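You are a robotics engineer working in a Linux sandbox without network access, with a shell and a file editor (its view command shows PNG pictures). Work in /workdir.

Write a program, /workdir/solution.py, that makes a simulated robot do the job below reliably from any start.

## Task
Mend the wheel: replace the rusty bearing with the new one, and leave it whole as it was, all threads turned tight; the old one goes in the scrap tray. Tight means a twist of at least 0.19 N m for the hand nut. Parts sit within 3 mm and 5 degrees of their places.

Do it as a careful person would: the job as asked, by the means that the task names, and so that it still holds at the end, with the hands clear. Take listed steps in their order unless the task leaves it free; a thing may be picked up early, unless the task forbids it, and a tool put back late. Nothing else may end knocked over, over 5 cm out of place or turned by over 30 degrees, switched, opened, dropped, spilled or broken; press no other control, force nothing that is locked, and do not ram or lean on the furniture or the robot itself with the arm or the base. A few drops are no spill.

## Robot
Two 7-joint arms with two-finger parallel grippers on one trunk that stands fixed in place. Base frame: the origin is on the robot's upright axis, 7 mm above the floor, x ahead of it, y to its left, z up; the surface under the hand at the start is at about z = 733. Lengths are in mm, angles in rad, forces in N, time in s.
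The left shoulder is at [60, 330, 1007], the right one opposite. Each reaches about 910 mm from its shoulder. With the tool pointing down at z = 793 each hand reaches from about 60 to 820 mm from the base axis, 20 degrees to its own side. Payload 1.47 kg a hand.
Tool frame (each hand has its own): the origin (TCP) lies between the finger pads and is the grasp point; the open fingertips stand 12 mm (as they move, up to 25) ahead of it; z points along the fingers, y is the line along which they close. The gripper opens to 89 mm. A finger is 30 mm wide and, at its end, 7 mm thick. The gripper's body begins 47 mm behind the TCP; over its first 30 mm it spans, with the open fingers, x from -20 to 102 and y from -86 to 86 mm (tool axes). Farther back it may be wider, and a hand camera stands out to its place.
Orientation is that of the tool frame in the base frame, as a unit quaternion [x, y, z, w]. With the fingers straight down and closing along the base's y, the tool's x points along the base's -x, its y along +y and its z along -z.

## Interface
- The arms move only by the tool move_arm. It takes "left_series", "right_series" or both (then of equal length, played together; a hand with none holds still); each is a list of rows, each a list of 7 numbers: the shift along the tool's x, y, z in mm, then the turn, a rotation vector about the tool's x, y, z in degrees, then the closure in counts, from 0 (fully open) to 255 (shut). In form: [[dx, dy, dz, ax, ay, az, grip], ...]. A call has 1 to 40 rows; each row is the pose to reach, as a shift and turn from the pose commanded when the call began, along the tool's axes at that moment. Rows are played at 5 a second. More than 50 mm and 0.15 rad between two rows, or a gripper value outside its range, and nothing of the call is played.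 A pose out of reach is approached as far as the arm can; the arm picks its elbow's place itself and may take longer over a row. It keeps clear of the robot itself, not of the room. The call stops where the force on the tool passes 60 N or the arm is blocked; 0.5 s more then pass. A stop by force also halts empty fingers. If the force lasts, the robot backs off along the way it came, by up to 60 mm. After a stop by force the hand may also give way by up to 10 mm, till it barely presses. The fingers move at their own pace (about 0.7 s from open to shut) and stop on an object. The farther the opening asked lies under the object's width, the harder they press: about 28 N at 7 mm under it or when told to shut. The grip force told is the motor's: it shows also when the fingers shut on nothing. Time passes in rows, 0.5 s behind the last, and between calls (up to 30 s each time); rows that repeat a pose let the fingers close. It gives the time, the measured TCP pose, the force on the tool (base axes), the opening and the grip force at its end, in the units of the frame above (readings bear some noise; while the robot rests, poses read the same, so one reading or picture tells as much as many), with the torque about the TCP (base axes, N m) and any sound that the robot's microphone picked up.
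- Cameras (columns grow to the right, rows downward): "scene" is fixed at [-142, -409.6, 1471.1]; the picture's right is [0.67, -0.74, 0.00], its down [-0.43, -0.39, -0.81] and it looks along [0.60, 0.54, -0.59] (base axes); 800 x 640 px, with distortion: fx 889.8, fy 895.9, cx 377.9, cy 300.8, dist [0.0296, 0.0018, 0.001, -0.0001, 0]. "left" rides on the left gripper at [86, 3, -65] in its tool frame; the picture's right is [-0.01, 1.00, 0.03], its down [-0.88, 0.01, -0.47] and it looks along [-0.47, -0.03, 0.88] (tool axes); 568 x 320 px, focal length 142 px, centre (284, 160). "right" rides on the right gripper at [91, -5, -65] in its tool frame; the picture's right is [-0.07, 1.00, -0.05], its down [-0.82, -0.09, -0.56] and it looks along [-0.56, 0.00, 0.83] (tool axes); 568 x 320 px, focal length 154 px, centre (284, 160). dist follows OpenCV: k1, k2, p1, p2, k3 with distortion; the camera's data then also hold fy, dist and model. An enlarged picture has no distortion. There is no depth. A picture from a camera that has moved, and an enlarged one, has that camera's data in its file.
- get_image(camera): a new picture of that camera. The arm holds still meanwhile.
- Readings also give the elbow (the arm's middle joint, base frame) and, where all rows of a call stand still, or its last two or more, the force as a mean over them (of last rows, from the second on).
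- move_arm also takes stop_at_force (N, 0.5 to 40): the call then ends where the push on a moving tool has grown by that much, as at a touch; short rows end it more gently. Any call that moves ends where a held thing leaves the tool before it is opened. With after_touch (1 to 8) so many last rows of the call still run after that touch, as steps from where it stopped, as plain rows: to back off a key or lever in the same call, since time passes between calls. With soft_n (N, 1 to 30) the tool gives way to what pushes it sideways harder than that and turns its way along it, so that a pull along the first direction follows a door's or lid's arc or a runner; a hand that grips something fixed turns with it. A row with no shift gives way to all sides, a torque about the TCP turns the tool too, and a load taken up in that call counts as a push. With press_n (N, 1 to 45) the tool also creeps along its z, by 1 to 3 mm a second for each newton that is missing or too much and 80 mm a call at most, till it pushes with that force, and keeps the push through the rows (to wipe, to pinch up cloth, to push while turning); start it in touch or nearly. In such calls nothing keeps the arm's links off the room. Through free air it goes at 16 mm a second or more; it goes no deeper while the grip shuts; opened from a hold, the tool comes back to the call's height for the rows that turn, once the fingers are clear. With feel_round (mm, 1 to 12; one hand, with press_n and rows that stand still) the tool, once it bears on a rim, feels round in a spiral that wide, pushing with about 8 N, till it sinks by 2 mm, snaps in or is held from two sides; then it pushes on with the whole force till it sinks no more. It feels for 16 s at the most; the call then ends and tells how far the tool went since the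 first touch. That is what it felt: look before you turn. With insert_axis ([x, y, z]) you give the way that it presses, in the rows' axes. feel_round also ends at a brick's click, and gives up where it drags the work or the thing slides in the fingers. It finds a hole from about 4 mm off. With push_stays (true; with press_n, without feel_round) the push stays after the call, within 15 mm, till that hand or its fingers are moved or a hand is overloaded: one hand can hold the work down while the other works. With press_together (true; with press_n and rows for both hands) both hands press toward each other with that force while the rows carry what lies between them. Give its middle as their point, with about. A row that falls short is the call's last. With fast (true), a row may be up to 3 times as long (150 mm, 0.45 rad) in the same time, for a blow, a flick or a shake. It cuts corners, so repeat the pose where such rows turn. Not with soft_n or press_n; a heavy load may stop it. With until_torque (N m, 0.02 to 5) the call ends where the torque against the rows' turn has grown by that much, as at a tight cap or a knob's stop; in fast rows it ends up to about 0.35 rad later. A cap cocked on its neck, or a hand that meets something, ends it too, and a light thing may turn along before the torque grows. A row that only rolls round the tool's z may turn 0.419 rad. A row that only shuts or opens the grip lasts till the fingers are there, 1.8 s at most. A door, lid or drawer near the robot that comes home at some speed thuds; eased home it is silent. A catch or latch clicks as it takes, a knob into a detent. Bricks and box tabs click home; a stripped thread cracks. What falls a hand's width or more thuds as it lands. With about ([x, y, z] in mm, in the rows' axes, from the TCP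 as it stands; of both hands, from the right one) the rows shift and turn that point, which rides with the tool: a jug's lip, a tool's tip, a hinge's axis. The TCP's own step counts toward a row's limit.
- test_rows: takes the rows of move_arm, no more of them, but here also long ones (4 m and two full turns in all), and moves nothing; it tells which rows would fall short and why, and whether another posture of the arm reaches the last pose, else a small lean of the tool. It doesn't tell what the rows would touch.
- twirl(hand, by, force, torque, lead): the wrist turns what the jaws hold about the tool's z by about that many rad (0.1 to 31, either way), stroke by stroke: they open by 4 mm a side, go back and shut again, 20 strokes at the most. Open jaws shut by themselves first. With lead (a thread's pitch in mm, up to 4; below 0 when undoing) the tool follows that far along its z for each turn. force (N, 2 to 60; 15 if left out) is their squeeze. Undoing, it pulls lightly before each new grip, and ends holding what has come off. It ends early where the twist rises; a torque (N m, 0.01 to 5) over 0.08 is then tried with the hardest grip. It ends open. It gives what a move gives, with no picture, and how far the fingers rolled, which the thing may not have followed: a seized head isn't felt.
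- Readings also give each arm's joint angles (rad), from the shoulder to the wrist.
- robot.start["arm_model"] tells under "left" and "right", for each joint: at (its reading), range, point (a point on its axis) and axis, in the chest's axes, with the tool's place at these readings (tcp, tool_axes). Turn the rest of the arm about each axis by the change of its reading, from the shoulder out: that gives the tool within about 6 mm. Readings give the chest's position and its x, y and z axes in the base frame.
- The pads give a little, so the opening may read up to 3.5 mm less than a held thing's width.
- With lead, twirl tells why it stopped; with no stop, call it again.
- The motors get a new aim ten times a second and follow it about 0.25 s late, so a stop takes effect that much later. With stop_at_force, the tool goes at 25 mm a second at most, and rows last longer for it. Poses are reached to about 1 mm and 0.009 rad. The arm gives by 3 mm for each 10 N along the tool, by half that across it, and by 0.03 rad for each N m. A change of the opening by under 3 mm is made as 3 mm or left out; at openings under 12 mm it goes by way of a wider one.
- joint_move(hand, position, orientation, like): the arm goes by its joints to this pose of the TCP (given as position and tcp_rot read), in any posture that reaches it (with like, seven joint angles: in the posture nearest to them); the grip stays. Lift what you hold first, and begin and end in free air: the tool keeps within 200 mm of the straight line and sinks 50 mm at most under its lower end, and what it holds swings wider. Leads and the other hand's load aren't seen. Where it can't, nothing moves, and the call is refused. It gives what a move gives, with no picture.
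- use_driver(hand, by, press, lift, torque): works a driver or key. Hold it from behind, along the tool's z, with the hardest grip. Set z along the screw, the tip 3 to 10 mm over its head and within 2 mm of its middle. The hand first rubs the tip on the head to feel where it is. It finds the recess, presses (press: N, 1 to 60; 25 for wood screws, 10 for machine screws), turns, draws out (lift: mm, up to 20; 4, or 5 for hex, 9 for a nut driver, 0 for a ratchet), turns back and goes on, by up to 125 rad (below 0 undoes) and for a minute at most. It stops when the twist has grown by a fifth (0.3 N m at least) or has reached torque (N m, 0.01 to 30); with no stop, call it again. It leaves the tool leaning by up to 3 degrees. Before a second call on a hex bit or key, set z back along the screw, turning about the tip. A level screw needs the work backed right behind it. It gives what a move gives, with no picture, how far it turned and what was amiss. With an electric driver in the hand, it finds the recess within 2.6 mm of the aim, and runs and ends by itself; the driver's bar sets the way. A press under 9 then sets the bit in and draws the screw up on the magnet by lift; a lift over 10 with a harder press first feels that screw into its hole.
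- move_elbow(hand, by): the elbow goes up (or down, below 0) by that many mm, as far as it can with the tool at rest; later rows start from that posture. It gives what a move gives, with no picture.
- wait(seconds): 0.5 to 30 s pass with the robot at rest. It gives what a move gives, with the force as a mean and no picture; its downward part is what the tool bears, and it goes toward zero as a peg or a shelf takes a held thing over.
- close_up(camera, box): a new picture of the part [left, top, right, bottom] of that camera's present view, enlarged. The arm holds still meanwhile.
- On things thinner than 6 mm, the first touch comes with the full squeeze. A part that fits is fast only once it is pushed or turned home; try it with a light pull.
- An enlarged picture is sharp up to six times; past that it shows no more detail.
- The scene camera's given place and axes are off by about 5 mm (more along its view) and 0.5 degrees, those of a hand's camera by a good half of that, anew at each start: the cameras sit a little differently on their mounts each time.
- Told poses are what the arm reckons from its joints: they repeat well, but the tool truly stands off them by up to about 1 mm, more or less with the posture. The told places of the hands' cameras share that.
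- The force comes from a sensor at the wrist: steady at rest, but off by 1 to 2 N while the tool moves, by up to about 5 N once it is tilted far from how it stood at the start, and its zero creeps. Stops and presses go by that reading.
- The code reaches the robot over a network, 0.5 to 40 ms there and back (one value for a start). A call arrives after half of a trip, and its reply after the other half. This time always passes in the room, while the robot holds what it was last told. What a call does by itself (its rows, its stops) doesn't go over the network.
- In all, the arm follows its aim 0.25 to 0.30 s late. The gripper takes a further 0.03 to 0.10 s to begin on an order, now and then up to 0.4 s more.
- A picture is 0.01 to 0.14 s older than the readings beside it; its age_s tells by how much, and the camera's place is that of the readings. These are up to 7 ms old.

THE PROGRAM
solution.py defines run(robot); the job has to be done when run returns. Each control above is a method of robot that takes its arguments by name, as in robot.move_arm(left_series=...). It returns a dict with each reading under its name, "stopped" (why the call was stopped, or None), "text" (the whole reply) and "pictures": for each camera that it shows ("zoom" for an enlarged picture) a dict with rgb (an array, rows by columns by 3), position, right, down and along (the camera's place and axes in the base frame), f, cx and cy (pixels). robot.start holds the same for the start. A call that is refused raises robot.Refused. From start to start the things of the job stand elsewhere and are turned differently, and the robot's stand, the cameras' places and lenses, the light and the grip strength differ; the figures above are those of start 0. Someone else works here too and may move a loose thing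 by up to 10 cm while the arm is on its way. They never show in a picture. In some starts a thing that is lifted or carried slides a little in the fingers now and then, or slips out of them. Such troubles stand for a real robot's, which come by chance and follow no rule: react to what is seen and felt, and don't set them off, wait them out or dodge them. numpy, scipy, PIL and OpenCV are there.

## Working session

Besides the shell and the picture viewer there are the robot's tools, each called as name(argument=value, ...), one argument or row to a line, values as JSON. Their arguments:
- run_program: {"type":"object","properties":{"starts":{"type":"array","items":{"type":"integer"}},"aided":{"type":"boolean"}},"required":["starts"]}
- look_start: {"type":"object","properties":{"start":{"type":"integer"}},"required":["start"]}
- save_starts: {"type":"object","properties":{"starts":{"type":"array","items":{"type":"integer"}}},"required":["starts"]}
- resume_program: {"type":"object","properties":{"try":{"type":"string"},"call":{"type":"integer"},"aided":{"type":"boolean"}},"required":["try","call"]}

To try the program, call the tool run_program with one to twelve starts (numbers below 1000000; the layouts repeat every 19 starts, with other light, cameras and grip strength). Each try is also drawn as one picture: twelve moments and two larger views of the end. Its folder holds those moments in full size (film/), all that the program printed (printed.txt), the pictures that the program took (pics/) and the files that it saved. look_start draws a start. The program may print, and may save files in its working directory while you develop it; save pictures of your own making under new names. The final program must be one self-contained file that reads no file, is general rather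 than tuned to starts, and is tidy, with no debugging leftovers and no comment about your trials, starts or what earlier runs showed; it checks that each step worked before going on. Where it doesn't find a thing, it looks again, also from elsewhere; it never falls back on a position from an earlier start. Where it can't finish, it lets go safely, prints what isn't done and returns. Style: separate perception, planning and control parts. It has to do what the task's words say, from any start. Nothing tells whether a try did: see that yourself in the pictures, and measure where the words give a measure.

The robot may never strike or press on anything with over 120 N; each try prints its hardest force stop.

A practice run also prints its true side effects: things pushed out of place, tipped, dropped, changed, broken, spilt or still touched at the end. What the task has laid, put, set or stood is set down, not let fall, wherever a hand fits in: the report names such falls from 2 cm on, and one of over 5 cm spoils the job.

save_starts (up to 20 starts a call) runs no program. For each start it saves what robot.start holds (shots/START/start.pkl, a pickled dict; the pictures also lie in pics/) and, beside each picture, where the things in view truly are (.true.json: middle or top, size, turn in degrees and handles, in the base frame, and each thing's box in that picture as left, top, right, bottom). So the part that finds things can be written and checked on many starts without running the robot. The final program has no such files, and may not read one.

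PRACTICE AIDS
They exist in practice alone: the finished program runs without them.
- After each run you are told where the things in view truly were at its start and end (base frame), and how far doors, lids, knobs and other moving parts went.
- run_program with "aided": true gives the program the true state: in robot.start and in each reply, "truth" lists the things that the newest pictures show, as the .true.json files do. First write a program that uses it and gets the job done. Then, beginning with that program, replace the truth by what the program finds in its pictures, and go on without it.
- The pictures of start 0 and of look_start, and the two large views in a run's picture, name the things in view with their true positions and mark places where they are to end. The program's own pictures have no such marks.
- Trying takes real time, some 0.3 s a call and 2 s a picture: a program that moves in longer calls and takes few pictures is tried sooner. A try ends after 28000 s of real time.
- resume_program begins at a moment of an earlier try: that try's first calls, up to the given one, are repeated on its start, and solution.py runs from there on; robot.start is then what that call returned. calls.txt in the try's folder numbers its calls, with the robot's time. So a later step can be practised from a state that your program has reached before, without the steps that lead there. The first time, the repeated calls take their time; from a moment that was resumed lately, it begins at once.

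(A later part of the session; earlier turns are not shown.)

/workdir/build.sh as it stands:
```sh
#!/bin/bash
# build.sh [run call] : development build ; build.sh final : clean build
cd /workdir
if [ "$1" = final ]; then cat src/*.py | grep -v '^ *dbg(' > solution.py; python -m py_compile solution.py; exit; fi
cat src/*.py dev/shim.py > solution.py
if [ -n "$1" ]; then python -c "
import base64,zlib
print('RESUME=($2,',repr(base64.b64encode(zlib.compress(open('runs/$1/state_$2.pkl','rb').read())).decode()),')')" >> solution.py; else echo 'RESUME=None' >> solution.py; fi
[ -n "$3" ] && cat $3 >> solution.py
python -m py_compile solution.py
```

```bash
cd /workdir && sed -n 520,700p src/40_job.py; cat dev/drop.py; cat dev/shim.py; cat ev.sh f.sh tr.sh
```

```text
    def centre_washer(self):
        """Shut the fingers on the washer from two sides, about the axle."""
        site, hand = self.site, self.worker
        for swing in (90, 0):
            site.mounted["washer"].seen = site.seated(SEATS["washer"])
            self.take_from_seat("washer", swing)
            hand.let_go()
            hand.lift(12)

    def press_from_above(self, name, depth):
        """Press a push fit home with the fingertips, by this depth at most."""
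        hand, part = self.worker, self.site.mounted[name]
        width = self.PUSH_FITS[name] * self.site.scale
        pose = Hold.by_tips("press", width, part.height).pose(part.foot, hand.pose.heading)
        hand.set_opening(width)
        hand.travel(pose.at_height(max(hand.pose.p[2], pose.p[2] + 8)), pose.shifted(8 * UP), step=20, dwell=3)
        hand.touch_down(pose, force=5)
        hand.press(48, hand.tool.p[2] - depth)
        self.driven = name if name != "cap" or self.link.snaps else None
        hand.lift(10)

    def make_fast(self, name):
        """Check the topmost part, and see to it if it does not sit as it should."""
        site = self.site
        found = self.look_at_seat(name)[0]
        off, cocked = found.frame.p - site.on_axle(SEATS[name].foot), name == "wheel" and found.lean > 1.5
        self.tries += 1
        if name == "nut":
            if self.driven != name:
                self.take_from_seat(name, Hand.STROKE / 2)
                return self.drive_home(name)
            if off[2] > 3:
                self.fast -= 1
                self.take_off(name)
                return self.park(self.worker)
            if self.tries < 5 and self.look_under_nut() > 1.7:
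                self.slacken_nut()
                return self.centre_washer()
        elif name == "washer":
            if np.linalg.norm(off) > 1.2 and self.tries < 3:
                return self.centre_washer()
        elif off[2] > 5:
            self.take_from_seat(name)
            return self.lift_off(name)
        elif name in self.PUSH_FITS and (off[2] > 1.3 or cocked or self.driven != name) and self.tries < 3:
            return self.press_from_above(name, 5 if cocked or name == "cap" else off[2] - 0.3)
        self.fast, self.tries = len(site.mounted), 0

    # ---- the order of work ----

    def fetch(self, part, name):
        """Take up a part from the bench with a grip that suits what comes next; name is its seat, if any."""
        by_top = "cap's rim" if part.seen.shape is CAP else "upper bearing" if part.flipped else "bearing's body"
        if name is None:
            self.pick_up(self.hand_for(part.foot, self.hand_for(self.site.tray_floor, self.worker)), part, by_top)
        elif part.flipped != SEATS[name].flipped:
            self.pick_up(self.hand_for(part.foot, self.other(self.worker)), part, by_top)
        else:
            self.pick_up(self.hand_for(part.foot, self.worker), part, name)

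    def deliver(self, hand, name):
        """Bring the held part to where it belongs now; name is the seat that is to be filled next."""
        part, use = hand.part, hand.hold.use
        if use == "rescue":
            self.park(hand)
        elif part is self.rusty:
            self.scrap(hand)
        elif self.strays or not self.scrapped or part is not self.wanted.get(name):
            self.park(hand)
        elif part.flipped != SEATS[name].flipped:
            self.turn_over(hand)
        elif hand is self.worker and use == name:
            self.put_on(name)
        else:
            self.park(hand)

    def step(self):
        """Do the next thing that is to be done. Returns whether there was one."""
        site = self.site
        if site is None:
            self.survey()
            self.new = Part("new bearing", self.site.seated(SEATS["lower bearing"]))
            self.missing.append(self.new)
            return True
        empty = next((name for name in SEATS if name not in site.mounted), None)
        holder = next((hand for hand in self.hands if hand.part), None)
        if holder:
            self.deliver(holder, empty)
        elif not self.wanted:
            self.gauge()
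            self.wanted = dict(site.mounted)
        elif self.missing:
            self.search(self.missing[0])
        elif self.strays:
            self.rescue(self.strays[0])
        elif not self.tray_checked:
            self.look_at_tray()
        elif self.rusty is None or self.rusty in site.mounted.values():
            self.take_off(self.top)
        elif not self.scrapped:
            self.fetch(self.rusty, None)
        elif self.fast < len(site.mounted):
            self.make_fast(self.top)
        elif empty:
            self.fetch(self.wanted[empty], empty)
        else:
            return False
        return True

    def recover(self):
        """After a setback: note what has been lost, and get the hands into free air."""
        site = self.site
        self.link.call("wait", seconds=1.5)
        for hand in self.hands:
            part, beside_axle = hand.part, flat_distance(hand.pose.p, site.stack.frame.p) > 15
            if part in site.mounted.values():
                if hand.has_hold:
                    hand.move(hand.pose.shifted(-AXLE.height * UP), stop_at_force=4)
                hand.let_go()
            elif part and not hand.has_hold:
                hand.let_go()
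                self.note_missing(part)
            elif not part and hand.closure == hand.SHUT:
                hand.grip(hand.opening + 10)
            if hand.pose.p[2] < site.bench.z + 185:
                with contextlib.suppress(Trouble):
                    hand.move(hand.pose.backed(30) if beside_axle else hand.pose.shifted(30 * UP), stop_at_force=15)
        self.part_hands()
        for hand in self.hands:
            if hand.hampered:
                self.unwind(hand)

    def withdraw(self):
        """Put down whatever is still held, and take the hands away from the work."""
        for hand in self.hands:
            with contextlib.suppress(Trouble):
                if hand.part:
                    self.park(hand)
            with contextlib.suppress(Trouble):
                if hand.part:
                    hand.move(hand.pose.at_height(self.site.bench.z), stop_at_force=4)
                    hand.let_go()
                self.rest(hand)

    def left_undone(self):
        if self.site is None:
            return ["nothing has been done, as the wheel and the tray were not found"]
        return (["the rusty bearing is not in the scrap tray"] * (not self.scrapped)
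                + ["the new bearing is not in the wheel"] * (self.new not in self.site.mounted.values())
                + [f"the {name} is not fast in its place" for name in list(SEATS)[self.fast:]]
                + ["the cap has not snapped home"] * (self.fast == len(SEATS) and self.driven != "cap"))

    def work(self):
        setbacks, upset = 0, False
        for _ in range(self.STEPS):
            try:
                if upset and self.site:
                    self.recover()
                upset = False
                if setbacks >= self.SETBACKS or not self.step():
                    break
            except Exception as trouble:  # whatever has gone wrong, the hands must end up safe
                dbg("TROUBLE", trouble, "" if isinstance(trouble, Trouble) else __import__("traceback").format_exc())
                print(f"Setback: {trouble}")
                setbacks, upset = setbacks + 1, True
        if self.site:
            self.withdraw()
        undone = self.left_undone()
        print("Not done: " + "; ".join(undone) + "." if undone else "The wheel is mended.")


def run(robot):
    Job(robot).work()
# ---- dev: induced drops ----
_rng=np.random.default_rng(); _D=[0]; _play0=Arm._play; HAZ=0.03; MAXD=5; MAXCALLS=1700
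def _pl(self,rows,**o):
    if getattr(self,'part',None) and not o and self.closure==255 and _D[0]<MAXD and self.part.name not in _D and np.abs(np.array(rows)[-1,:3]).max()>20 and self.has_hold and abs(self.force[2])<9:
        k=_rng.geometric(HAZ)-1
        if k<len(rows):
            _D[0]+=1; _D.append(self.part.name); dbg('DROP',self.part.name)
            c=255*(1-(self.opening+7)/88.8)
            _play0(self,rows[:k]+[r[:6]+[c] for r in (rows+rows[-1:]*3)[k:k+3]][:40-k]); _play0(self,[[0.0]*6+[255.0]])
            return 'the held thing left the tool'
    return _play0(self,rows,**o)
Arm._play=_pl
_T=[]
def print(*a,**k):
    if k: return _print(*a,**k)
    if 'Setback' not in a[0]: return _print(a[0][:60],len(_T),_D[0])
    _T.append(a[0])
    if sum(t==a[0] for t in _T[-5:])>=3 and 'left the tool' not in a[0]: _print('ABORT',a[0],len(_T),_D[0]); raise SystemExit
_r2=run
def run(robot):
    try: _r2(robot)
    except SystemExit: pass

# ---- dev shim ----
import pickle as _pk, time as _time
np.set_printoptions(precision=2, suppress=True, linewidth=170)
_LOG=open('log.txt','w'); _VIEWS=[]; _N=[0]; MAXCALLS=1000
def dbg(*a):
    print(f'#{_N[0]}',*a,file=_LOG,flush=True)
def offered(giver,taker):
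    o=replace(giver.part.seen, frame=giver.tool @ giver.carried)
    view = taker.camera.close_up(o.middle, 35)
    found = refine([view], scan([view], [o], lattice(np.eye(3), 5, 1), 0.7)[0], np.eye(3))
    return (found.middle - o.middle) @ taker.tool.R, found.score
_print=print
def print(*a,**k):
    _print(*a,**k) if k else _print(*[str(x).replace('arm did not get there: stopped in row','').replace('Setback: the','!')[:64] for x in a])
_call=Link.call
def _c(self,name,**kw):
    if _N[0]>MAXCALLS: _print('CALL CAP'); raise SystemExit
    r=_call(self,name,**kw); _N[0]+=1
    if 'left_position' in r:
        for h in ('left','right'):
            if h+'_series' in kw or kw.get('hand')==h or (name=='wait' and r[h+'_finger_force']>5):
                F=Frame(np.array(r[h+'_position']),Rotation.from_quat(r[h+'_tcp_rot']).as_matrix()); P=Pose.of(F)
                extra=[l for l in r['text'].split('\n') if not l.startswith(('left_','right_','chest','t:','stops so far','left joints','right joints'))]
                dbg(f"   {name[:5]} {h[0]} t={r['t']} p={F.p} h={P.heading:.1f} tl={P.tilt:.1f} F={r[h+'_ft_force']} Mz={r[h+'_moment'][2]} o={r[h+'_opening']} q={np.round(r[h+'_joint angles'],1)}",
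                    {k:v for k,v in kw.items() if not k.endswith('series')} or '', [e.replace('the force on the tool changed by as much as was asked','dF').split('; the commanded')[0][:150] for e in extra] or '')
    return r
Link.call=_c
_view=Camera._view
def _v(self,picture):
    v=_view(self,picture); v.n=_N[0]
    _VIEWS.append((_N[0],self.name,{k:x for k,x in picture.items() if k!='rgb'},(self.mount.p,self.mount.R),v.hand and (v.hand[0].p,v.hand[0].R,v.hand[1])))
    return v
Camera._view=_v
_run=run
def run(robot):
    t=_time.time(); c=_time.process_time()
    try: _run(robot)
    except SystemExit: pass
    finally:
        _pk.dump(_VIEWS,open('views.pkl','wb')); dbg('real',_time.time()-t,'cpu',_time.process_time()-c)

# ---- state saving for resume ----
import io as _io, os as _os
def _named():
    g=globals(); d={k:v for k,v in g.items() if isinstance(v,(Shape,Wires)) or (isinstance(v,type) and v.__module__==Shape.__module__)}
    return d
def _enc(o,memo):
    for k,v in _NAMED.items():
        if v is o: return ('N',k)
    if isinstance(o,Link): return ('L',)
    if type(o).__name__ in _NAMED and type(o) is _NAMED[type(o).__name__]:
        if id(o) in memo: return ('R',id(o))
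        memo[id(o)]=1; return ('O',type(o).__name__,id(o),{k:_enc(v,memo) for k,v in o.__dict__.items()})
    if isinstance(o,list): return ('l',[_enc(v,memo) for v in o])
    if isinstance(o,tuple): return ('t',[_enc(v,memo) for v in o])
    if isinstance(o,dict): return ('d',{k:_enc(v,memo) for k,v in o.items()})
    return ('v',o)
def _dec(e,memo,link):
    t=e[0]
    if t=='N': return _NAMED[e[1]]
    if t=='L': return link
    if t=='R': return memo[e[1]]
    if t=='O':
        o=object.__new__(_NAMED[e[1]]); memo[e[2]]=o
        for k,v in e[3].items(): o.__dict__[k]=_dec(v,memo,link)
        return o
    if t=='l': return [_dec(v,memo,link) for v in e[1]]
    if t=='t': return tuple(_dec(v,memo,link) for v in e[1])
    if t=='d': return {k:_dec(v,memo,link) for k,v in e[1].items()}
    return e[1]
_NAMED=_named()
_step=Job.step; _init=Job.__init__
def _s(self):
    _pk.dump(_enc(self,{}),open(f'state_{_N[0]}.pkl','wb')); dbg('STEP t=',self.link.readings['t'])
    return _step(self)
Job.step=_s
def _i(self,robot):
    if RESUME is None: return _init(self,robot)
    self.__dict__.update(_dec(_pk.loads(__import__('zlib').decompress(__import__('base64').b64decode(RESUME[1]))),{},Link(robot)).__dict__); _N[0]=RESUME[0]
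    self.link.call('wait',seconds=0.5)
Job.__init__=_i
#!/bin/bash
grep -E "DROP|drag|rescue Pose|TROUBLE|fallen|found${2:+|$2}" runs/$1/log.txt | sed -E 's/np.float64//g; s/array//g; s/, roll=0.0\).*//; s/Pose\(p=//; s/([0-9]{2})\.[0-9]+/\1/g; s/([0-9]\.[0-9]{2})[0-9]+/\1/g; s/ +/ /g; s/(fallen [a-z ]+\[[^]]*\]) \[[^]]*\]/\1/' | cut -c1-90
#!/bin/bash
./lg.sh $1 $2 $3 330 | sed 's/ q=\[[^]]*\]//; s/move_ . //; s/(left hand)//; s/(right hand)//; s/ t=[0-9.]*//' | grep -v 'STEP\|cand' | cut -c1-${4:-150}
#!/bin/bash
# tr.sh run: story of troubles
./sg.sh $1 ${2:-0} ${3:-99999} | grep 'DROP\|TROUBLE\|found\|fallen\|rescue\|Error' | grep -v 'left the tool$' | sed 's/TROUBLE the/!/; s/Pose(p=array//; s/, roll.*tilt=/ -> /; s/, play.*//; s/\([0-9][0-9]\)\.[0-9]*/\1/g; s/\(\.[0-9]\)[0-9] /\1 /g; s/stopped in row//; s/arm did not get there/arm/' | cut -c1-95
```

```bash
cd /workdir && cat src/12_bench.py src/20_planning.py src/31_hand.py
```

```text
# ======================================================================================
# Perception: the bench and what lies on it
# ======================================================================================

def stands_out(colours, usable, cell):
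    """Which cells of a top view differ from the bench's speckled surface in colour, or lie within an outline."""
    tones = tones_of(cv2.GaussianBlur(colours, (0, 0), 2.2 / cell))
    u, v = np.meshgrid(*(np.linspace(-1, 1, n) for n in usable.shape), indexing="ij")
    terms = np.dstack([np.ones_like(u), u, v, u * u, u * v, v * v])
    limits = np.array([0.24, 0.11, 0.06])
    odd = (np.abs(tones - np.median(tones[usable], axis=0)) / limits).max(axis=2)
    for _ in range(3):
        plain = usable & (odd < 0.6)
        odd = (np.abs(tones - terms @ np.linalg.lstsq(terms[plain], tones[plain], rcond=None)[0]) / limits).max(axis=2)
    slopes = np.linalg.norm(np.gradient(tones * [1, 2, 3], axis=(0, 1)), axis=(0, 3))
    outlined = ndimage.binary_closing((slopes > 2.8 * np.median(slopes[usable])) & usable, np.ones((3, 3)))
    return (ndimage.binary_opening((odd > 1) & usable, np.ones((3, 3)))
            | ndimage.binary_erosion(ndimage.binary_fill_holes(outlined), np.ones((5, 5))))


class Bench:
    """The bench top: its height, and its outline as far back as the leaflet."""
    CELL, SPAN = 2.5, 520.0

    def __init__(self, views, foot):
        self.foot = np.array(foot, float)
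        ticks = np.arange(-self.SPAN, self.SPAN + 1, self.CELL)
        self.offsets = np.dstack([*np.meshgrid(ticks, ticks, indexing="ij"), np.zeros((len(ticks),) * 2)])
        self.sides = self._find_sides(views)

    @property
    def z(self):
        return self.foot[2]

    @property
    def cells(self):
        return self.foot + self.offsets

    def depth_inside(self, points):
        return np.min([distance - (points - self.foot) @ normal for normal, distance in self.sides], axis=0)

    def _find_sides(self, views):
        """Left, front, right and leaflet side: straight edges that fall together in all top views."""
        slopes = []
        for view in views:
            seen = ndimage.binary_erosion(view.sees(self.cells), iterations=4)
            seen &= np.linalg.norm(self.offsets, axis=2) < self.SPAN
            logs = np.log(cv2.GaussianBlur(view.colours(self.cells), (0, 0), 1.2) + 6)
            tones = np.dstack([logs.mean(axis=2), 3 * (logs[..., 1] - logs[..., 2]), 3 * (logs[..., 1] - logs[..., 0])])
            slopes.append((self.offsets[seen][:, :2], np.stack(np.gradient(tones, axis=(0, 1)), axis=-1)[seen]))
        bins = int(self.SPAN / self.CELL) + 1

        def profile(angle):
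            normal = turn([0, 0, angle])[:2, 0]
            tangent = normal[::-1] * [1, -1]
            strengths = []
            for offsets, slope in slopes:
                near = (np.abs(offsets @ tangent) < 200) & (offsets @ normal > 90)
                index = (offsets[near] @ normal / self.CELL).astype(int)
                across, along = slope[near] @ normal, slope[near] @ tangent
                steps = across / np.sqrt((across ** 2 + 4 * along ** 2).sum(axis=1, keepdims=True) + 0.012 ** 2)
                count = np.bincount(index, minlength=bins)
                mean = np.linalg.norm([np.bincount(index, step, bins) for step in steps.T], axis=0) / (count + 15)
                strengths.append(ndimage.maximum_filter1d(mean, 3))
            return np.sort(strengths, axis=0)[-2] + 0.3 * np.mean(strengths, axis=0)

        def side(angle, strength):
            return turn([0, 0, angle])[:, 0], self.CELL * (np.argmax(strength > 0.75 * strength.max()) + 1)

        def frame_strength(back):
            return sum(profile(back + quarter).max() for quarter in (90, 180, 270))

        back = max(np.arange(-60, 61, 3.0), key=frame_strength)
        back = max(back + np.arange(-2, 2.1, 1.0), key=frame_strength)
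        back = max((a for a in back + np.array([-90, 0, 90]) if abs(a) < 75), key=lambda a: self._clutter(slopes, a))
        leaflet = max(back + np.arange(-14, 15, 1.0), key=lambda angle: profile(angle)[:int(320 / self.CELL)].max())
        return [side(angle, profile(angle)) for angle in (back + 90, back + 180, back + 270, leaflet)]

    @staticmethod
    def _clutter(slopes, angle):
        """How much print shows beyond the wheel in that direction."""
        normal = turn([0, 0, angle])[:2, 0]
        busy = [np.linalg.norm(slope[(np.abs(offsets @ (normal[::-1] * [1, -1])) < 150) & (offsets @ normal > 170)
                                     & (offsets @ normal < 330), 0], axis=1) > 0.04 for offsets, slope in slopes]
        return np.concatenate(busy).mean()

    def _behind_stack(self, view, girth):
        eye = view.frame.p - self.foot
        return np.any([np.linalg.norm((self.offsets + (eye - self.offsets) * z / eye[2])[..., :2], axis=2) < r
                       for r, z in ((girth, 65), (girth, 90), (28, 115), (15, 145))], axis=0)

    def covered(self, views, girth):
        """The cells that differ from the bare bench, or that no view shows. girth is the stack's radius."""
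        inside = self.depth_inside(self.cells) > 8
        votes = np.zeros(inside.shape, int)
        for view in views:
            seen = view.sees(self.cells) & inside & ~self._behind_stack(view, girth)
            marks = ndimage.binary_dilation(stands_out(view.colours(self.cells), seen, self.CELL), iterations=2)
            votes += np.where(ndimage.binary_fill_holes(marks), 2, -3) * seen
        return inside & (votes >= 0)


def spot_tray(views, places):
    """The likeliest pose of the tray's square rim, with its middle at one of the places."""
    rim = places.mean(axis=0)
    guesses = []
    for size, yaw in itertools.product((101, 109, 117), np.arange(0, 90, 6.0)):
        R = turn([0, 0, yaw])
        points, along = rim + size * TRAY.points @ R.T, TRAY.along @ R.T
        scores = np.mean([view.agreement(points, along, places - rim, 2.2) for view in views], axis=0)
        guesses.append(Sighting(TRAY, Frame(places[scores.argmax()], R), size, float(scores.max())))
    return max(guesses, key=lambda guess: guess.score)


def best_of(views, fits):
    """The fit that accounts for the most edges, less those that it claims in vain."""
    return max(fits, key=lambda fit: fit.score + sum(
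        (match.weights - 0.3)[match.shown].sum() for match in Match.all_in(views, fit, 0.7)) / (50 * len(views)))


def poses_about(shape, scale, middle, leans):
    """A part with its middle at a point and its axis leaning by each of these angles, all round."""
    turns = [turn(way * UP) @ turn([0, lean, 0]) @ turn(spin * UP)
             for lean in leans if lean <= 90 or shape in (CAP, BEARING)
             for way in np.linspace(0, 360, int(20 * np.sin(np.radians(lean))) + 1, endpoint=False)
             for spin in ((0, 11, 22, 34) if shape is NUT else (0,))]
    return [Sighting(shape, Frame(middle - R[:, 2] * scale * shape.height / 2, R), scale) for R in turns]


def find_standing(views, shape, scale, spot, reach):
    """The best fit of a part that stands on either end within reach of a spot."""
    guesses = poses_about(shape, scale, spot + scale * shape.height / 2 * UP, (0, 180))
    guesses = scan(views, guesses, lattice(FLAT, reach, 2.0), 1.1)[:3]
    guesses = scan(views, guesses, lattice(FLAT, 4, 1.0), 0.7)
    return best_of(views, [refine(views, guess, FLAT, [UP]) for guess in guesses])


def find_fallen(views, shape, scale, middle, reach, tries):
    """The best fit of a part that lies in any way within reach of a point, in views that know what to expect."""
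    shifts = (lattice(FLAT, reach, 3.0)[:, None] + lattice([UP], 12, 3.0)).reshape(-1, 3)
    likely = np.ones(len(shifts))
    for view in views:
        size = int(1.5 * shape.radius * view.pixels_per_mm(middle)) + 1
        strange, shown = view.probe(cv2.blur(view.strange, (size, size)), middle[None], shifts)
        likely = np.minimum(likely, np.where(shown, strange, 1)[:, 0])
    shifts = shifts[likely >= min(0.6 * likely.max(), 0.2)]
    guesses = scan(views, poses_about(shape, scale, middle, range(0, 181, 18)), shifts, 1.5)
    guesses = scan(views, guesses[:tries ** 2], lattice(np.eye(3), 3, 1.0), 0.7)
    unlike = [guess for i, guess in enumerate(guesses)
              if sum(guess.axis @ other.axis > 0.85 for other in guesses[:i]) < 2]
    return best_of(views, [refine(views, guess, np.eye(3), np.eye(3), reaches=(2.5, 1.8, 1.2, 0.8))
                           for guess in unlike[:tries]])


def find_on_axle(view, stack, name, filled):
    """The fit of the part in one of the filled seats, with its frame at its lower end. The wheel may be cocked."""
    seat, others = SEATS[name], tuple(other for other in filled if other != name)
    shape = Shape.joined([seat.mounted], screens=[built_up(others)]).moved(-seat.foot)
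    seated = Sighting(shape, stack.frame.shifted(seat.foot * stack.scale * UP), stack.scale)
    if seat.shape is WASHER:
        return refine([view], scan([view], [seated], lattice(FLAT, 6, 1.0), 0.7)[0], FLAT)
    axes, reach, step = {NUT: ([UP], 20, 5), WHEEL: (FLAT, 6, 2)}.get(seat.shape, (FLAT[:0], 0, 1))
    guesses = [replace(seated, frame=Frame(seated.frame.p, turn(vector))) for vector in lattice(axes, reach, step)]
    guess = scan([view], guesses, np.arange(-2, AXLE.height - seat.foot, 0.5)[:, None] * UP, 0.7)[0]
    found = refine([view], guess, [UP], axes, reaches=(1.2, 0.8, 0.6))
    return found if found.score > 0.6 else refine([view], found, np.eye(3), np.eye(3))


def find_in_hand(view, guess):
    """The fit of a held part where it was gripped, and its best fit anywhere between the pads."""
    x, y, z = view.hand[0].R.T
    slid = scan([view], [guess.turned(a * y) for a in range(-18, 19, 6)], lattice([x, z], 9, 1.0), 0.7)[0]
    return refine([view], guess, [x, y, z], reaches=(0.8, 0.6)), refine([view], slid, [x, y, z], [y])


# ======================================================================================
# Planning
# ======================================================================================

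@dataclass(frozen=True)
class Pose:
    """A tool pose. heading is the compass direction of the camera's side, and is not wrapped.

    tilt leans the fingers from straight down toward the heading; roll turns the tool about them.
    """
    p: np.ndarray
    heading: float
    tilt: float = 0.0
    roll: float = 0.0

    @property
    def frame(self):
        R = turn([0, 0, self.heading]) @ turn([0, -self.tilt, 0]) @ np.diag([1.0, -1, -1]) @ turn([0, 0, self.roll])
        return Frame(np.asarray(self.p, float), R)

    @staticmethod
    def of(frame, near=None):
        heading, roll = (near.heading, near.roll) if near else (0.0, 0.0)
        R = frame.R @ turn([0, 0, -roll])
        heading += wrap(bearing_of(R[:, 1]) + 90 - heading)
        return Pose(frame.p, heading, float(np.degrees(np.arctan2(R[2, 0], -R[2, 2]))), roll)

    def shifted(self, by):
        return replace(self, p=self.p + np.asarray(by, float))

    def backed(self, by):
        return self.shifted(-by * self.frame.R[:, 2])

    def at_height(self, z):
        return self.shifted((z - self.p[2]) * UP)

    def angle_to(self, other):
        return float(np.hypot(abs(other.heading - self.heading) + abs(other.roll - self.roll), other.tilt - self.tilt))

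    def steps_to(self, goal, step, swing):
        count = int(max(np.linalg.norm(goal.p - self.p) / step, self.angle_to(goal) / swing)) + 1
        ends = [np.array([*pose.p, pose.heading, pose.tilt, pose.roll]) for pose in (self, goal)]
        return [Pose(v[:3], *v[3:]) for v in np.linspace(*ends, count + 1)[1:]]


class Reach:
    """What one arm can reach, from the lengths of its links."""
    FOLDED, LEAST_BEND = 125.0, 55.0

    def __init__(self, start, name):
        model = start["arm_model"][name]
        joints = np.array(model["point"], float)
        self.shoulder = np.array(start["chest position"]) + joints[0]
        self.upper_arm, self.forearm = np.linalg.norm(joints[[3, 4]] - joints[[0, 3]], axis=1)
        hand, fingers = np.array(model["tcp"]) - joints[4], np.array(model["axis"][6])
        self.hand_length = abs(hand @ fingers)
        self.hand_offset = np.linalg.norm(np.cross(hand, fingers))

    def outward(self, point):
        """The heading at which the wrist's last joint is in the middle of its range."""
        return bearing_of(point - self.shoulder)

    def easy_heading(self, point, tilt):
        """A slanted tool is turned across the robot's front, as the arm lurches when its wrist is straight."""
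        return self.outward(point) - np.sign(self.shoulder[1]) * 1.5 * np.clip(tilt, 0, 42)

    def spare(self, pose):
        """By how much the arm could stretch, fold and straighten its wrist farther than this pose needs."""
        fingers = pose.frame.R[:, 2]
        wrist = pose.p - self.hand_length * fingers - self.shoulder
        span = np.hypot(wrist @ fingers, np.linalg.norm(np.cross(wrist, fingers)) - self.hand_offset)
        bend = np.linalg.norm(wrist - self.forearm * fingers) - self.upper_arm - self.hand_offset
        return min(self.upper_arm + self.forearm - span, span - self.FOLDED, bend - self.LEAST_BEND)

    def stretch(self, points):
        """How far these points lie beyond easy reach."""
        length = self.upper_arm + self.forearm + self.hand_offset
        return np.maximum(flat_distance(points, self.shoulder) - 0.87 * length, 0)

    def allows(self, pose, margin=2.0):
        """Whether the arm can come down to this pose from above."""
        most_swing = np.interp(pose.tilt, [0, 40, 60], [146, 38, 15])
        return (abs(pose.heading - self.easy_heading(pose.p, pose.tilt)) < most_swing
                and all(self.spare(pose.shifted(rise * UP)) > margin for rise in (0, 80)))


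class Hand(Arm):
    """An arm's dealings with a part: taking, setting down, pressing home and screwing."""
    PITCH = 1.75
    STROKE = 270.0
    TIGHT = 0.33

    def __init__(self, link, name):
        super().__init__(link, name)
        self.part = self.hold = self.carried = None

    @property
    def shell(self):
        """Outer points of the gripper and of what it holds, in the tool's frame."""
        points = [gripper_points(self.opening), [(0, 0, tip_reach(self.opening))]]
        if self.part:
            hull = self.part.seen.shape.hull
            points += [self.carried.outer(hull[::len(hull) // 100] * self.part.seen.scale), [self.hold.foot]]
        return np.vstack(points)

    @property
    def middle_heading(self):
        """The heading at which the wrist, pointing down, could turn equally far both ways."""
        return self.pose.heading - self.wrist_turn

    @property
    def has_hold(self):
        return abs(self.opening - self.hold.width) < 4

    def touch_down(self, pose, force=3.0, doubt=4.0):
        """Go down, slowly once within doubt of a pose, till the hand bears. Returns how far over the pose that is."""
        near = pose.shifted(doubt * UP)
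        touched = self.pose.p[2] > near.p[2] + 1 and self.move(near, stop_at_force=force)
        if not (touched or self.move(pose.shifted(-(doubt + force) * UP), step=1.6, stop_at_force=force)):
            raise Trouble("there is nothing to bear on")
        self.check_hold()
        return float(self.tool.p[2] - pose.p[2])

    def feel_in(self):
        """Feel round with a light push till the held part sinks."""
        down = [float(v) for v in -self.aim.R[2]]
        self._play([[0.0] * 6 + [self.closure]], press_n=10, feel_round=5, insert_axis=down)
        self._take_measured_pose()
        self.check_hold()

    def wipe(self, way):
        """Move along under a light push."""
        self.move(self.pose.shifted(way), step=3, press_n=5)
        self._take_measured_pose()

    def press(self, force, lowest):
        """Push down in steps, up to this force, a snap or this height, and ease off again.

        The arm bends under the load, so each step also takes back the drift and lean that this has caused.
        """
        free, snaps, opening, first = self.force, self.link.snaps, self.opening, self.pose
        start, aside = Pose.of(self.tool, near=first), np.zeros(2)
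        for _ in range(16):
            load, now = self.force - free, Pose.of(self.tool, near=first)
            if load[2] > force or self.link.snaps > snaps or now.p[2] < lowest or abs(self.opening - opening) > 6:
                break
            aside = 0.4 * aside + load[:2] / 7 + (start.p - now.p)[:2]
            goal = self.pose.shifted([*aside, -min(3.5, (force - load[2]) / 2.5 + 0.6)])
            if self.move(replace(goal, tilt=goal.tilt + start.tilt - now.tilt), step=2.5):
                break
        dbg("pressed", load, self.tool.p[2] - lowest, self.link.snaps)
        self.move(replace(first, p=self.tool.p), step=8)
        self.check_hold()

    def close_on(self, width):
        self.grip(0)
        if abs(self.opening - width) > 3.6:
            raise Trouble(f"the fingers shut to {self.opening:.0f} mm, not {width:.0f}")

    def check_hold(self):
        if self.part and not self.has_hold:
            raise Trouble(f"the {self.part.name} has left the fingers")

    def note_hold(self, part, hold):
        self.part, self.hold = part, replace(hold, width=self.opening)
        self.carried = self.tool.inverse() @ part.seen.frame
        self.carried = self.carried.shifted(-self.tool.inner(part.seen.middle) * [0, 1, 0])

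    def take(self, part, hold, pose, from_bench=False):
        """Bring the fingers round a part and shut them. from_bench has them feel for the bench first."""
        if from_bench:
            sweep = (tip_reach(hold.width) - tip_reach(hold.width + hold.play)) * np.cos(np.radians(hold.tilt))
            rise = self.touch_down(pose.shifted(-(sweep + 0.4) * UP))
            blocked = rise > 2.5
            self.move(pose.shifted(rise * UP))
        else:
            near = pose.shifted(5 * unit(self.pose.p - pose.p))
            blocked = self.move(near, stop_at_force=5) or self.move(pose, step=2.0, stop_at_force=5)
            blocked = blocked and np.linalg.norm(self.tool.p - pose.p) > 2.5
        if blocked:
            raise Trouble(f"a finger met something beside the {part.name}")
        self.close_on(hold.width)
        self.note_hold(part, replace(hold, foot=self.tool.inner(pose.frame.outer(hold.foot)) * [1, 0, 1]))

    def lift(self, by, step=10.0):
        self.travel(self.pose.shifted(by * UP), step=step)
        self.check_hold()

    def work_free(self, by):
        """Lift the held part along the axle. Where it sticks, twist it to and fro under a growing pull."""
        start, foot = self.pose, self.pose.frame.outer(self.hold.foot)
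        for pull, twist in enumerate((14, -17, 9, -11) * 3, start=5):
            if not self.move(self.pose.at_height(start.p[2] + by), step=8, stop_at_force=6):
                return self.check_hold()
            self.check_hold()
            risen = self.tool.p[2] - start.p[2]
            self.move(self.hold.pose(foot + (risen + pull) * UP, start.heading + twist), swing=4)
        raise Trouble(f"the {self.part.name} sticks on the axle")

    def forget_part(self):
        self.part.seen = replace(self.part.seen, frame=self.tool @ self.carried)
        self.part = self.hold = self.carried = None

    def let_go(self):
        self.grip(self.hold.width + self.hold.play)
        self.forget_part()

    def _along_thread(self, pose, angle):
        return replace(pose, heading=pose.heading + angle).shifted(self.PITCH * angle / 360 * UP)

    def _regrip(self, pose):
        """Let go of the nut, swing the fingers round it to this pose and take it again."""
        self.grip(self.hold.width + self.hold.play)
        self.travel(pose, swing=23)
        self.close_on(self.hold.width)

    def _is_on_thread(self):
        """A light pull on the held nut tells whether its thread has hold."""
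        pose, height = self.pose, self.tool.p[2]
        self.move(pose.at_height(height + 3), dwell=1)
        risen = self.tool.p[2] - height
        self.move(pose)
        return risen < 1.3

    def turn_back(self):
        self.travel(self._along_thread(self.pose, self.STROKE), swing=23)

    def unscrew(self):
        """Turn the held nut off its thread, stroke by stroke."""
        heading = self.pose.heading
        for _ in range(14):
            self.turn_back()
            if not self._is_on_thread():
                return
            self._regrip(replace(self.pose, heading=heading))
        raise Trouble("the nut does not come off")

    def screw_on(self, home):
        """Turn the held nut, which bears on its thread, down to the pose home and tighten it."""
        lowest = home.p[2] + 0.6
        start, caught = home.at_height(max(self.tool.p[2] - 1.0, lowest)), False
        for stroke in range(16):
            end = self._along_thread(start, -self.STROKE)
            self.move(start)
            if self.move(end, swing=23 if end.p[2] > home.p[2] else 8, until_torque=0.15):
                self.check_hold()
                if self._tighten(end.heading - 20):
                    return
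            elif not caught:
                caught = self._is_on_thread()
                if not caught and stroke >= 2:
                    raise Trouble("the nut does not find its thread")
            start = replace(home, heading=home.heading + wrap(self.pose.heading - home.heading, 45))
            start = start.at_height(max(self.pose.p[2] if caught else self.tool.p[2], lowest))
            self._regrip(start)
            start = start if caught else start.shifted(-UP)
        raise Trouble("the nut does not come tight")

    def _tighten(self, last_heading):
        """Turn on in steps, small ones where it is stiff. Returns whether the twist came up to the mark."""
        angle = 0.0
        while self.pose.heading > last_heading:
            angle = 0.55 if self.moment[2] > 0.14 else min(angle + 0.6, 6)
            self.move(self._along_thread(self.pose, -angle))
            self.check_hold()
            if self.moment[2] > self.TIGHT:
                dbg("tight", self.moment[2])
                return True
        return False
```

```bash
cd /workdir && ls runs | tail -12; ./build.sh; d=$(ls -d runs/039*158*); ls $d | head -30; grep -n "map \|set down\|standing\|found\|TROUBLE\|DROP" $d/log.txt | cut -c1-170 | tail -32
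```

```text
038_start153
038_start157
039_start154
039_start155
039_start158
039_start159
039_start160
039_start161
039_start162
039_start163
039_start164
039_start167
calls.txt
film.png
log.txt
printed.txt
solution.py
state_0.pkl
views.pkl
6:#16 map [719.   -73.25 770.41] 101 0.5415509421956631 [(91, np.float64(282.5)), (-179, np.float64(262.5)), (-89, np.float64(285.0)), (3, np.float64(167.5))]
24:#46 map [719.   -73.25 772.2 ] 101 0.5415509421956631 [(91, np.float64(282.5)), (-179, np.float64(262.5)), (-89, np.float64(285.0)), (3, np.float64(167.5))]
54:#75 found new bearing [512.21  57.86 751.91] [0. 0. 1.] 0.8534400061029426
69:#87 DROP cap
72:#89 TROUBLE the left arm did not get there: the held thing left the tool 
79:#96 map [715.13 -73.49 772.2 ] 97.02114199253447 0.9325190187231355 [(91, np.float64(282.5)), (-179, np.float64(262.5)), (-89, np.float64(285.0)), (3, np.float64(167.5
81:#98 found cap [678.14 202.57 751.91] [0. 0. 1.] 0.965464215220649
145:#160 set down nut [539.   131.75 742.2 ] 27.52663708803951
159:#172 DROP washer
162:#174 TROUBLE the left arm did not get there: the held thing left the tool 
169:#181 map [715.13 -73.49 772.2 ] 97.02114199253447 0.9325190187231355 [(91, np.float64(282.5)), (-179, np.float64(262.5)), (-89, np.float64(285.0)), (3, np.float64(167
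171:#183 found washer [582.16 208.93 744.14] [0. 0. 1.] 0.8147357781978382
183:#193 set down upper bearing [649.   271.75 742.2 ] -5.638234168610348
198:#206 set down wheel [539.   -78.25 742.2 ] -40.43360034688196
213:#219 set down spacer [589.    41.75 742.2 ] 51.422821163990605
230:#234 set down rusty bearing [715.13 -73.49 746.2 ] -61.622168052547465
236:#241 standing rusty bearing [715.49 -74.23 755.91] [ 0.36 -0.75 -0.  ] 0.9999999999999998 0.83 warmth 0.84
244:#248 standing new bearing [512.21  57.82 751.91] [-0.01 -0.04  0.  ] 1.0 0.95 warmth 0.07
277:#276 standing spacer [579.12  43.79 756.57] [-9.88  2.04 -0.  ] 0.9999999999999997 0.05 warmth 0.1
278:#276 TROUBLE the spacer is not where it seemed to be 
283:#282 map [715.09 -73.49 772.2 ] 96.89102759852089 0.9238796098580051 [(91, np.float64(282.5)), (-179, np.float64(262.5)), (-89, np.float64(285.0)), (3, np.float64(167
317:#316 found spacer [652.93  50.27 768.3 ] [0.99 0.04 0.13] 0.36022914745232115
326:#328 TROUBLE the spacer is not where it seemed to be 
331:#334 map [715.09 -73.49 772.2 ] 96.89102759852089 0.9238796098580051 [(91, np.float64(282.5)), (-179, np.float64(262.5)), (-89, np.float64(285.0)), (3, np.float64(167
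367:#370 found spacer [655.63  38.21 749.59] [0.99 0.02 0.15] 0.4036589602392905
374:#380 TROUBLE the spacer is not where it seemed to be 
```

run_program(
  starts=[158],
)

```text
start 158: the program ran to its end; ended at 679 s after 513 calls; force stops 0; side effects: none; picture: runs/040_start158/film.png
truly, at the start (base frame, mm): bearing middle [512.0, 58.0, 752.0], turned 39.0 degrees; tyred wheel middle [690.0, 72.0, 820.0], turned -89.0 degrees; bearing middle [690.0, 72.0, 844.0], turned -89.0 degrees; thrust washer middle [690.0, 72.0, 856.0], turned -89.0 degrees; hand nut middle [690.0, 72.0, 865.0], turned 47.0 degrees; axle cap middle [690.0, 72.0, 881.0], turned -89.0 degrees; scrap tray top [720.0, -71.0, 746.0], turned -26.0 degrees
truly, at the end (base frame, mm): tyred wheel middle [690.0, 72.0, 820.0], turned -89.0 degrees; bearing middle [690.0, 72.0, 844.0], turned -91.0 degrees; thrust washer middle [691.0, 72.0, 856.0], turned -89.0 degrees; hand nut middle [690.0, 72.0, 864.0], turned 38.0 degrees; axle cap middle [690.0, 72.0, 881.0], turned -87.0 degrees; rusty bearing middle [720.0, -72.0, 756.0], turned -70.0 degrees; scrap tray top [720.0, -71.0, 746.0], turned -25.0 degrees
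! fingers shut to 0 mm, not 42
! new bearing is not where it seemed to be
The wheel is mended.
```

```bash
cd /workdir && d=runs/039_start158; sed -n '25,54p' $d/log.txt | cut -c1-110 | sed 's/ \+/ /g' | tail -8; echo; sed -n '284,317p' $d/log.txt | cut -c1-120| sed 's/ \+/ /g'; grep -n "def sees" -A14 src/11_view.py
```

```text
#70 cand True [750.75 -61.06 757.2 ] [776.37 -64.02 755.91] [ 0. -0. -1.] 0.18 0.12
#70 cand True [750.75 -61.06 757.2 ] [755.69 -58.05 755.91] [ 0. -0. -1.] 0.17 0.06
#72 cand True [719. -73.25 757.2 ] [690.04 -77.69 755.91] [ 0. 0. -1.] 0.13 0.12
#72 cand True [719. -73.25 757.2 ] [731.67 -46.66 755.91] [ 0. 0. -1.] 0.14 0.08
#74 cand True [687.26 -85.43 757.2 ] [667.25 -97.17 755.91] [0. 0. 1.] 0.11 0.15
#74 cand True [687.26 -85.43 757.2 ] [675.11 -90.35 755.91] [ 0. 0. -1.] 0.17 0.09
#75 cand True [529. 61.75 753.2 ] [512.21 57.86 751.91] [0. 0. 1.] 0.85 0.06
#75 found new bearing [512.21 57.86 751.91] [0. 0. 1.] 0.8534400061029426

#284 cand True [589. 41.75 756.57] [619.75 66.09 756.57] [0. 0. 1.] 0.05 0.1
#284 cand True [589. 41.75 756.57] [620.46 62.78 756.57] [0. 0. 1.] 0.06 0.08
#286 cand True [649. 26.75 753.2 ] [647.03 47.22 756.57] [0. 0. 1.] 0.17 0.76
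#286 cand True [649. 26.75 753.2 ] [648.94 36.35 756.57] [0. 0. 1.] 0.2 0.71
#288 cand True [639. 116.75 753.2 ] [651.99 106.82 756.57] [0. 0. 1.] 0.22 0.76
#288 cand True [639. 116.75 753.2 ] [651.78 96.91 756.57] [0. 0. 1.] 0.18 0.74
#290 cand True [614. 151.75 753.2 ] [634.14 137.63 756.57] [0. 0. 1.] 0.19 0.43
#290 cand True [614. 151.75 753.2 ] [627.56 120.56 756.57] [0. 0. 1.] 0.17 0.44
#292 cand True [629. -78.25 753.2 ] [633.61 -77.64 756.57] [0. 0. 1.] 0.1 0.11
#292 cand True [629. -78.25 753.2 ] [ 600.7 -103.61 756.57] [0. 0. 1.] 0.16 0.07
#294 cand True [719. 6.75 753.2 ] [717.23 17.57 756.57] [0. 0. 1.] 0.22 0.11
#294 cand True [719. 6.75 753.2 ] [722.83 25.21 756.57] [0. 0. 1.] 0.2 0.7
#296 cand True [703.92 -41.37 757.2 ] [712.91 -65.59 760.57] [0. 0. 1.] 0.63 0.78
#296 cand True [703.92 -41.37 757.2 ] [712.99 -75.32 760.57] [0. 0. 1.] 0.69 0.75
#298 cand True [739. 41.75 753.2 ] [717.03 17.68 756.57] [0. 0. 1.] 0.23 0.11
#298 cand True [739. 41.75 753.2 ] [722.99 25.08 756.57] [0. 0. 1.] 0.18 0.73
#300 cand True [729. 111.75 753.2 ] [721. 120.73 756.57] [0. 0. 1.] 0.17 0.74
#300 cand True [729. 111.75 753.2 ] [703.03 89.45 756.57] [0. 0. 1.] 0.38 0.01
#302 cand True [682.97 -84.65 757.2 ] [713.08 -65.51 760.57] [0. 0. 1.] 0.63 0.82
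#302 cand True [682.97 -84.65 757.2 ] [712.97 -74.76 760.57] [0. 0. 1.] 0.68 0.74
#304 cand True [715.09 -73.49 757.2 ] [713.15 -65.81 760.57] [0. 0. 1.] 0.64 0.78
#304 cand True [715.09 -73.49 757.2 ] [713.3 -75.68 760.57] [0. 0. 1.] 0.68 0.76
#306 cand True [759. -23.25 753.2 ] [777.33 -52.2 756.57] [0. 0. 1.] 0.25 0.15
#306 cand True [759. -23.25 753.2 ] [741.36 5.24 756.57] [0. 0. 1.] 0.12 0.08
#308 cand True [747.2 -62.32 757.2 ] [712.98 -65.72 760.57] [0. 0. 1.] 0.64 0.79
#308 cand True [747.2 -62.32 757.2 ] [713.33 -75.66 760.57] [0. 0. 1.] 0.71 0.75
#310 cand True [ 726.25 -105.6 757.2 ] [719.65 -90.09 760.57] [0. 0. 1.] 0.28 0.66
#310 cand True [ 726.25 -105.6 757.2 ] [712.87 -74.7 760.57] [0. 0. 1.] 0.68 0.75
#312 cand True [789. -73.25 753.2 ] [777.38 -51.33 756.57] [0. 0. 1.] 0.26 0.15
#312 cand True [789. -73.25 753.2 ] [756.92 -59. 756.57] [0. 0. 1.] 0.13 0.06
#314 cand True [ 769. -118.25 753.2 ] [ 747.35 -113.11 756.57] [0. 0. 1.] 0.19 0.11
#314 cand True [ 769. -118.25 753.2 ] [ 741.3 -124.82 756.57] [0. 0. 1.] 0.12 0.08
#316 cand False [642.11 72.06 757.74] [652.93 50.27 768.3 ] [0.99 0.04 0.13] 0.36 0.74
#316 found spacer [652.93 50.27 768.3 ] [0.99 0.04 0.13] 0.36022914745232115
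49:    def sees(self, points):
50-        """Which points lie in the picture and not behind the camera's own gripper."""
51-        seen = self.frames(self.project(points))
52-        if self.hand:
53-            tool, opening = self.hand
54-            half, tip = opening / 2, tip_reach(opening)
55-            eye = tool.inner(self.frame.p)
56-            rays = tool.inner(points) - eye + 1e-9
57-            for box in ([(-17, half, tip - 50), (17, half + 11, tip + 1)],
58-                        [(-17, -half - 11, tip - 50), (17, -half, tip + 1)],
59-                        [(-22, -half - 45, -120), (22, half + 45, tip - 42)]):
60-                ends = np.stack([(np.array(corner) - eye) / rays for corner in box])
61-                enter, leave = ends.min(axis=0).max(axis=-1), ends.max(axis=0).min(axis=-1)
62-                seen = seen & ~((enter < leave) & (enter > 0) & (enter < 1))
63-        return seen
```

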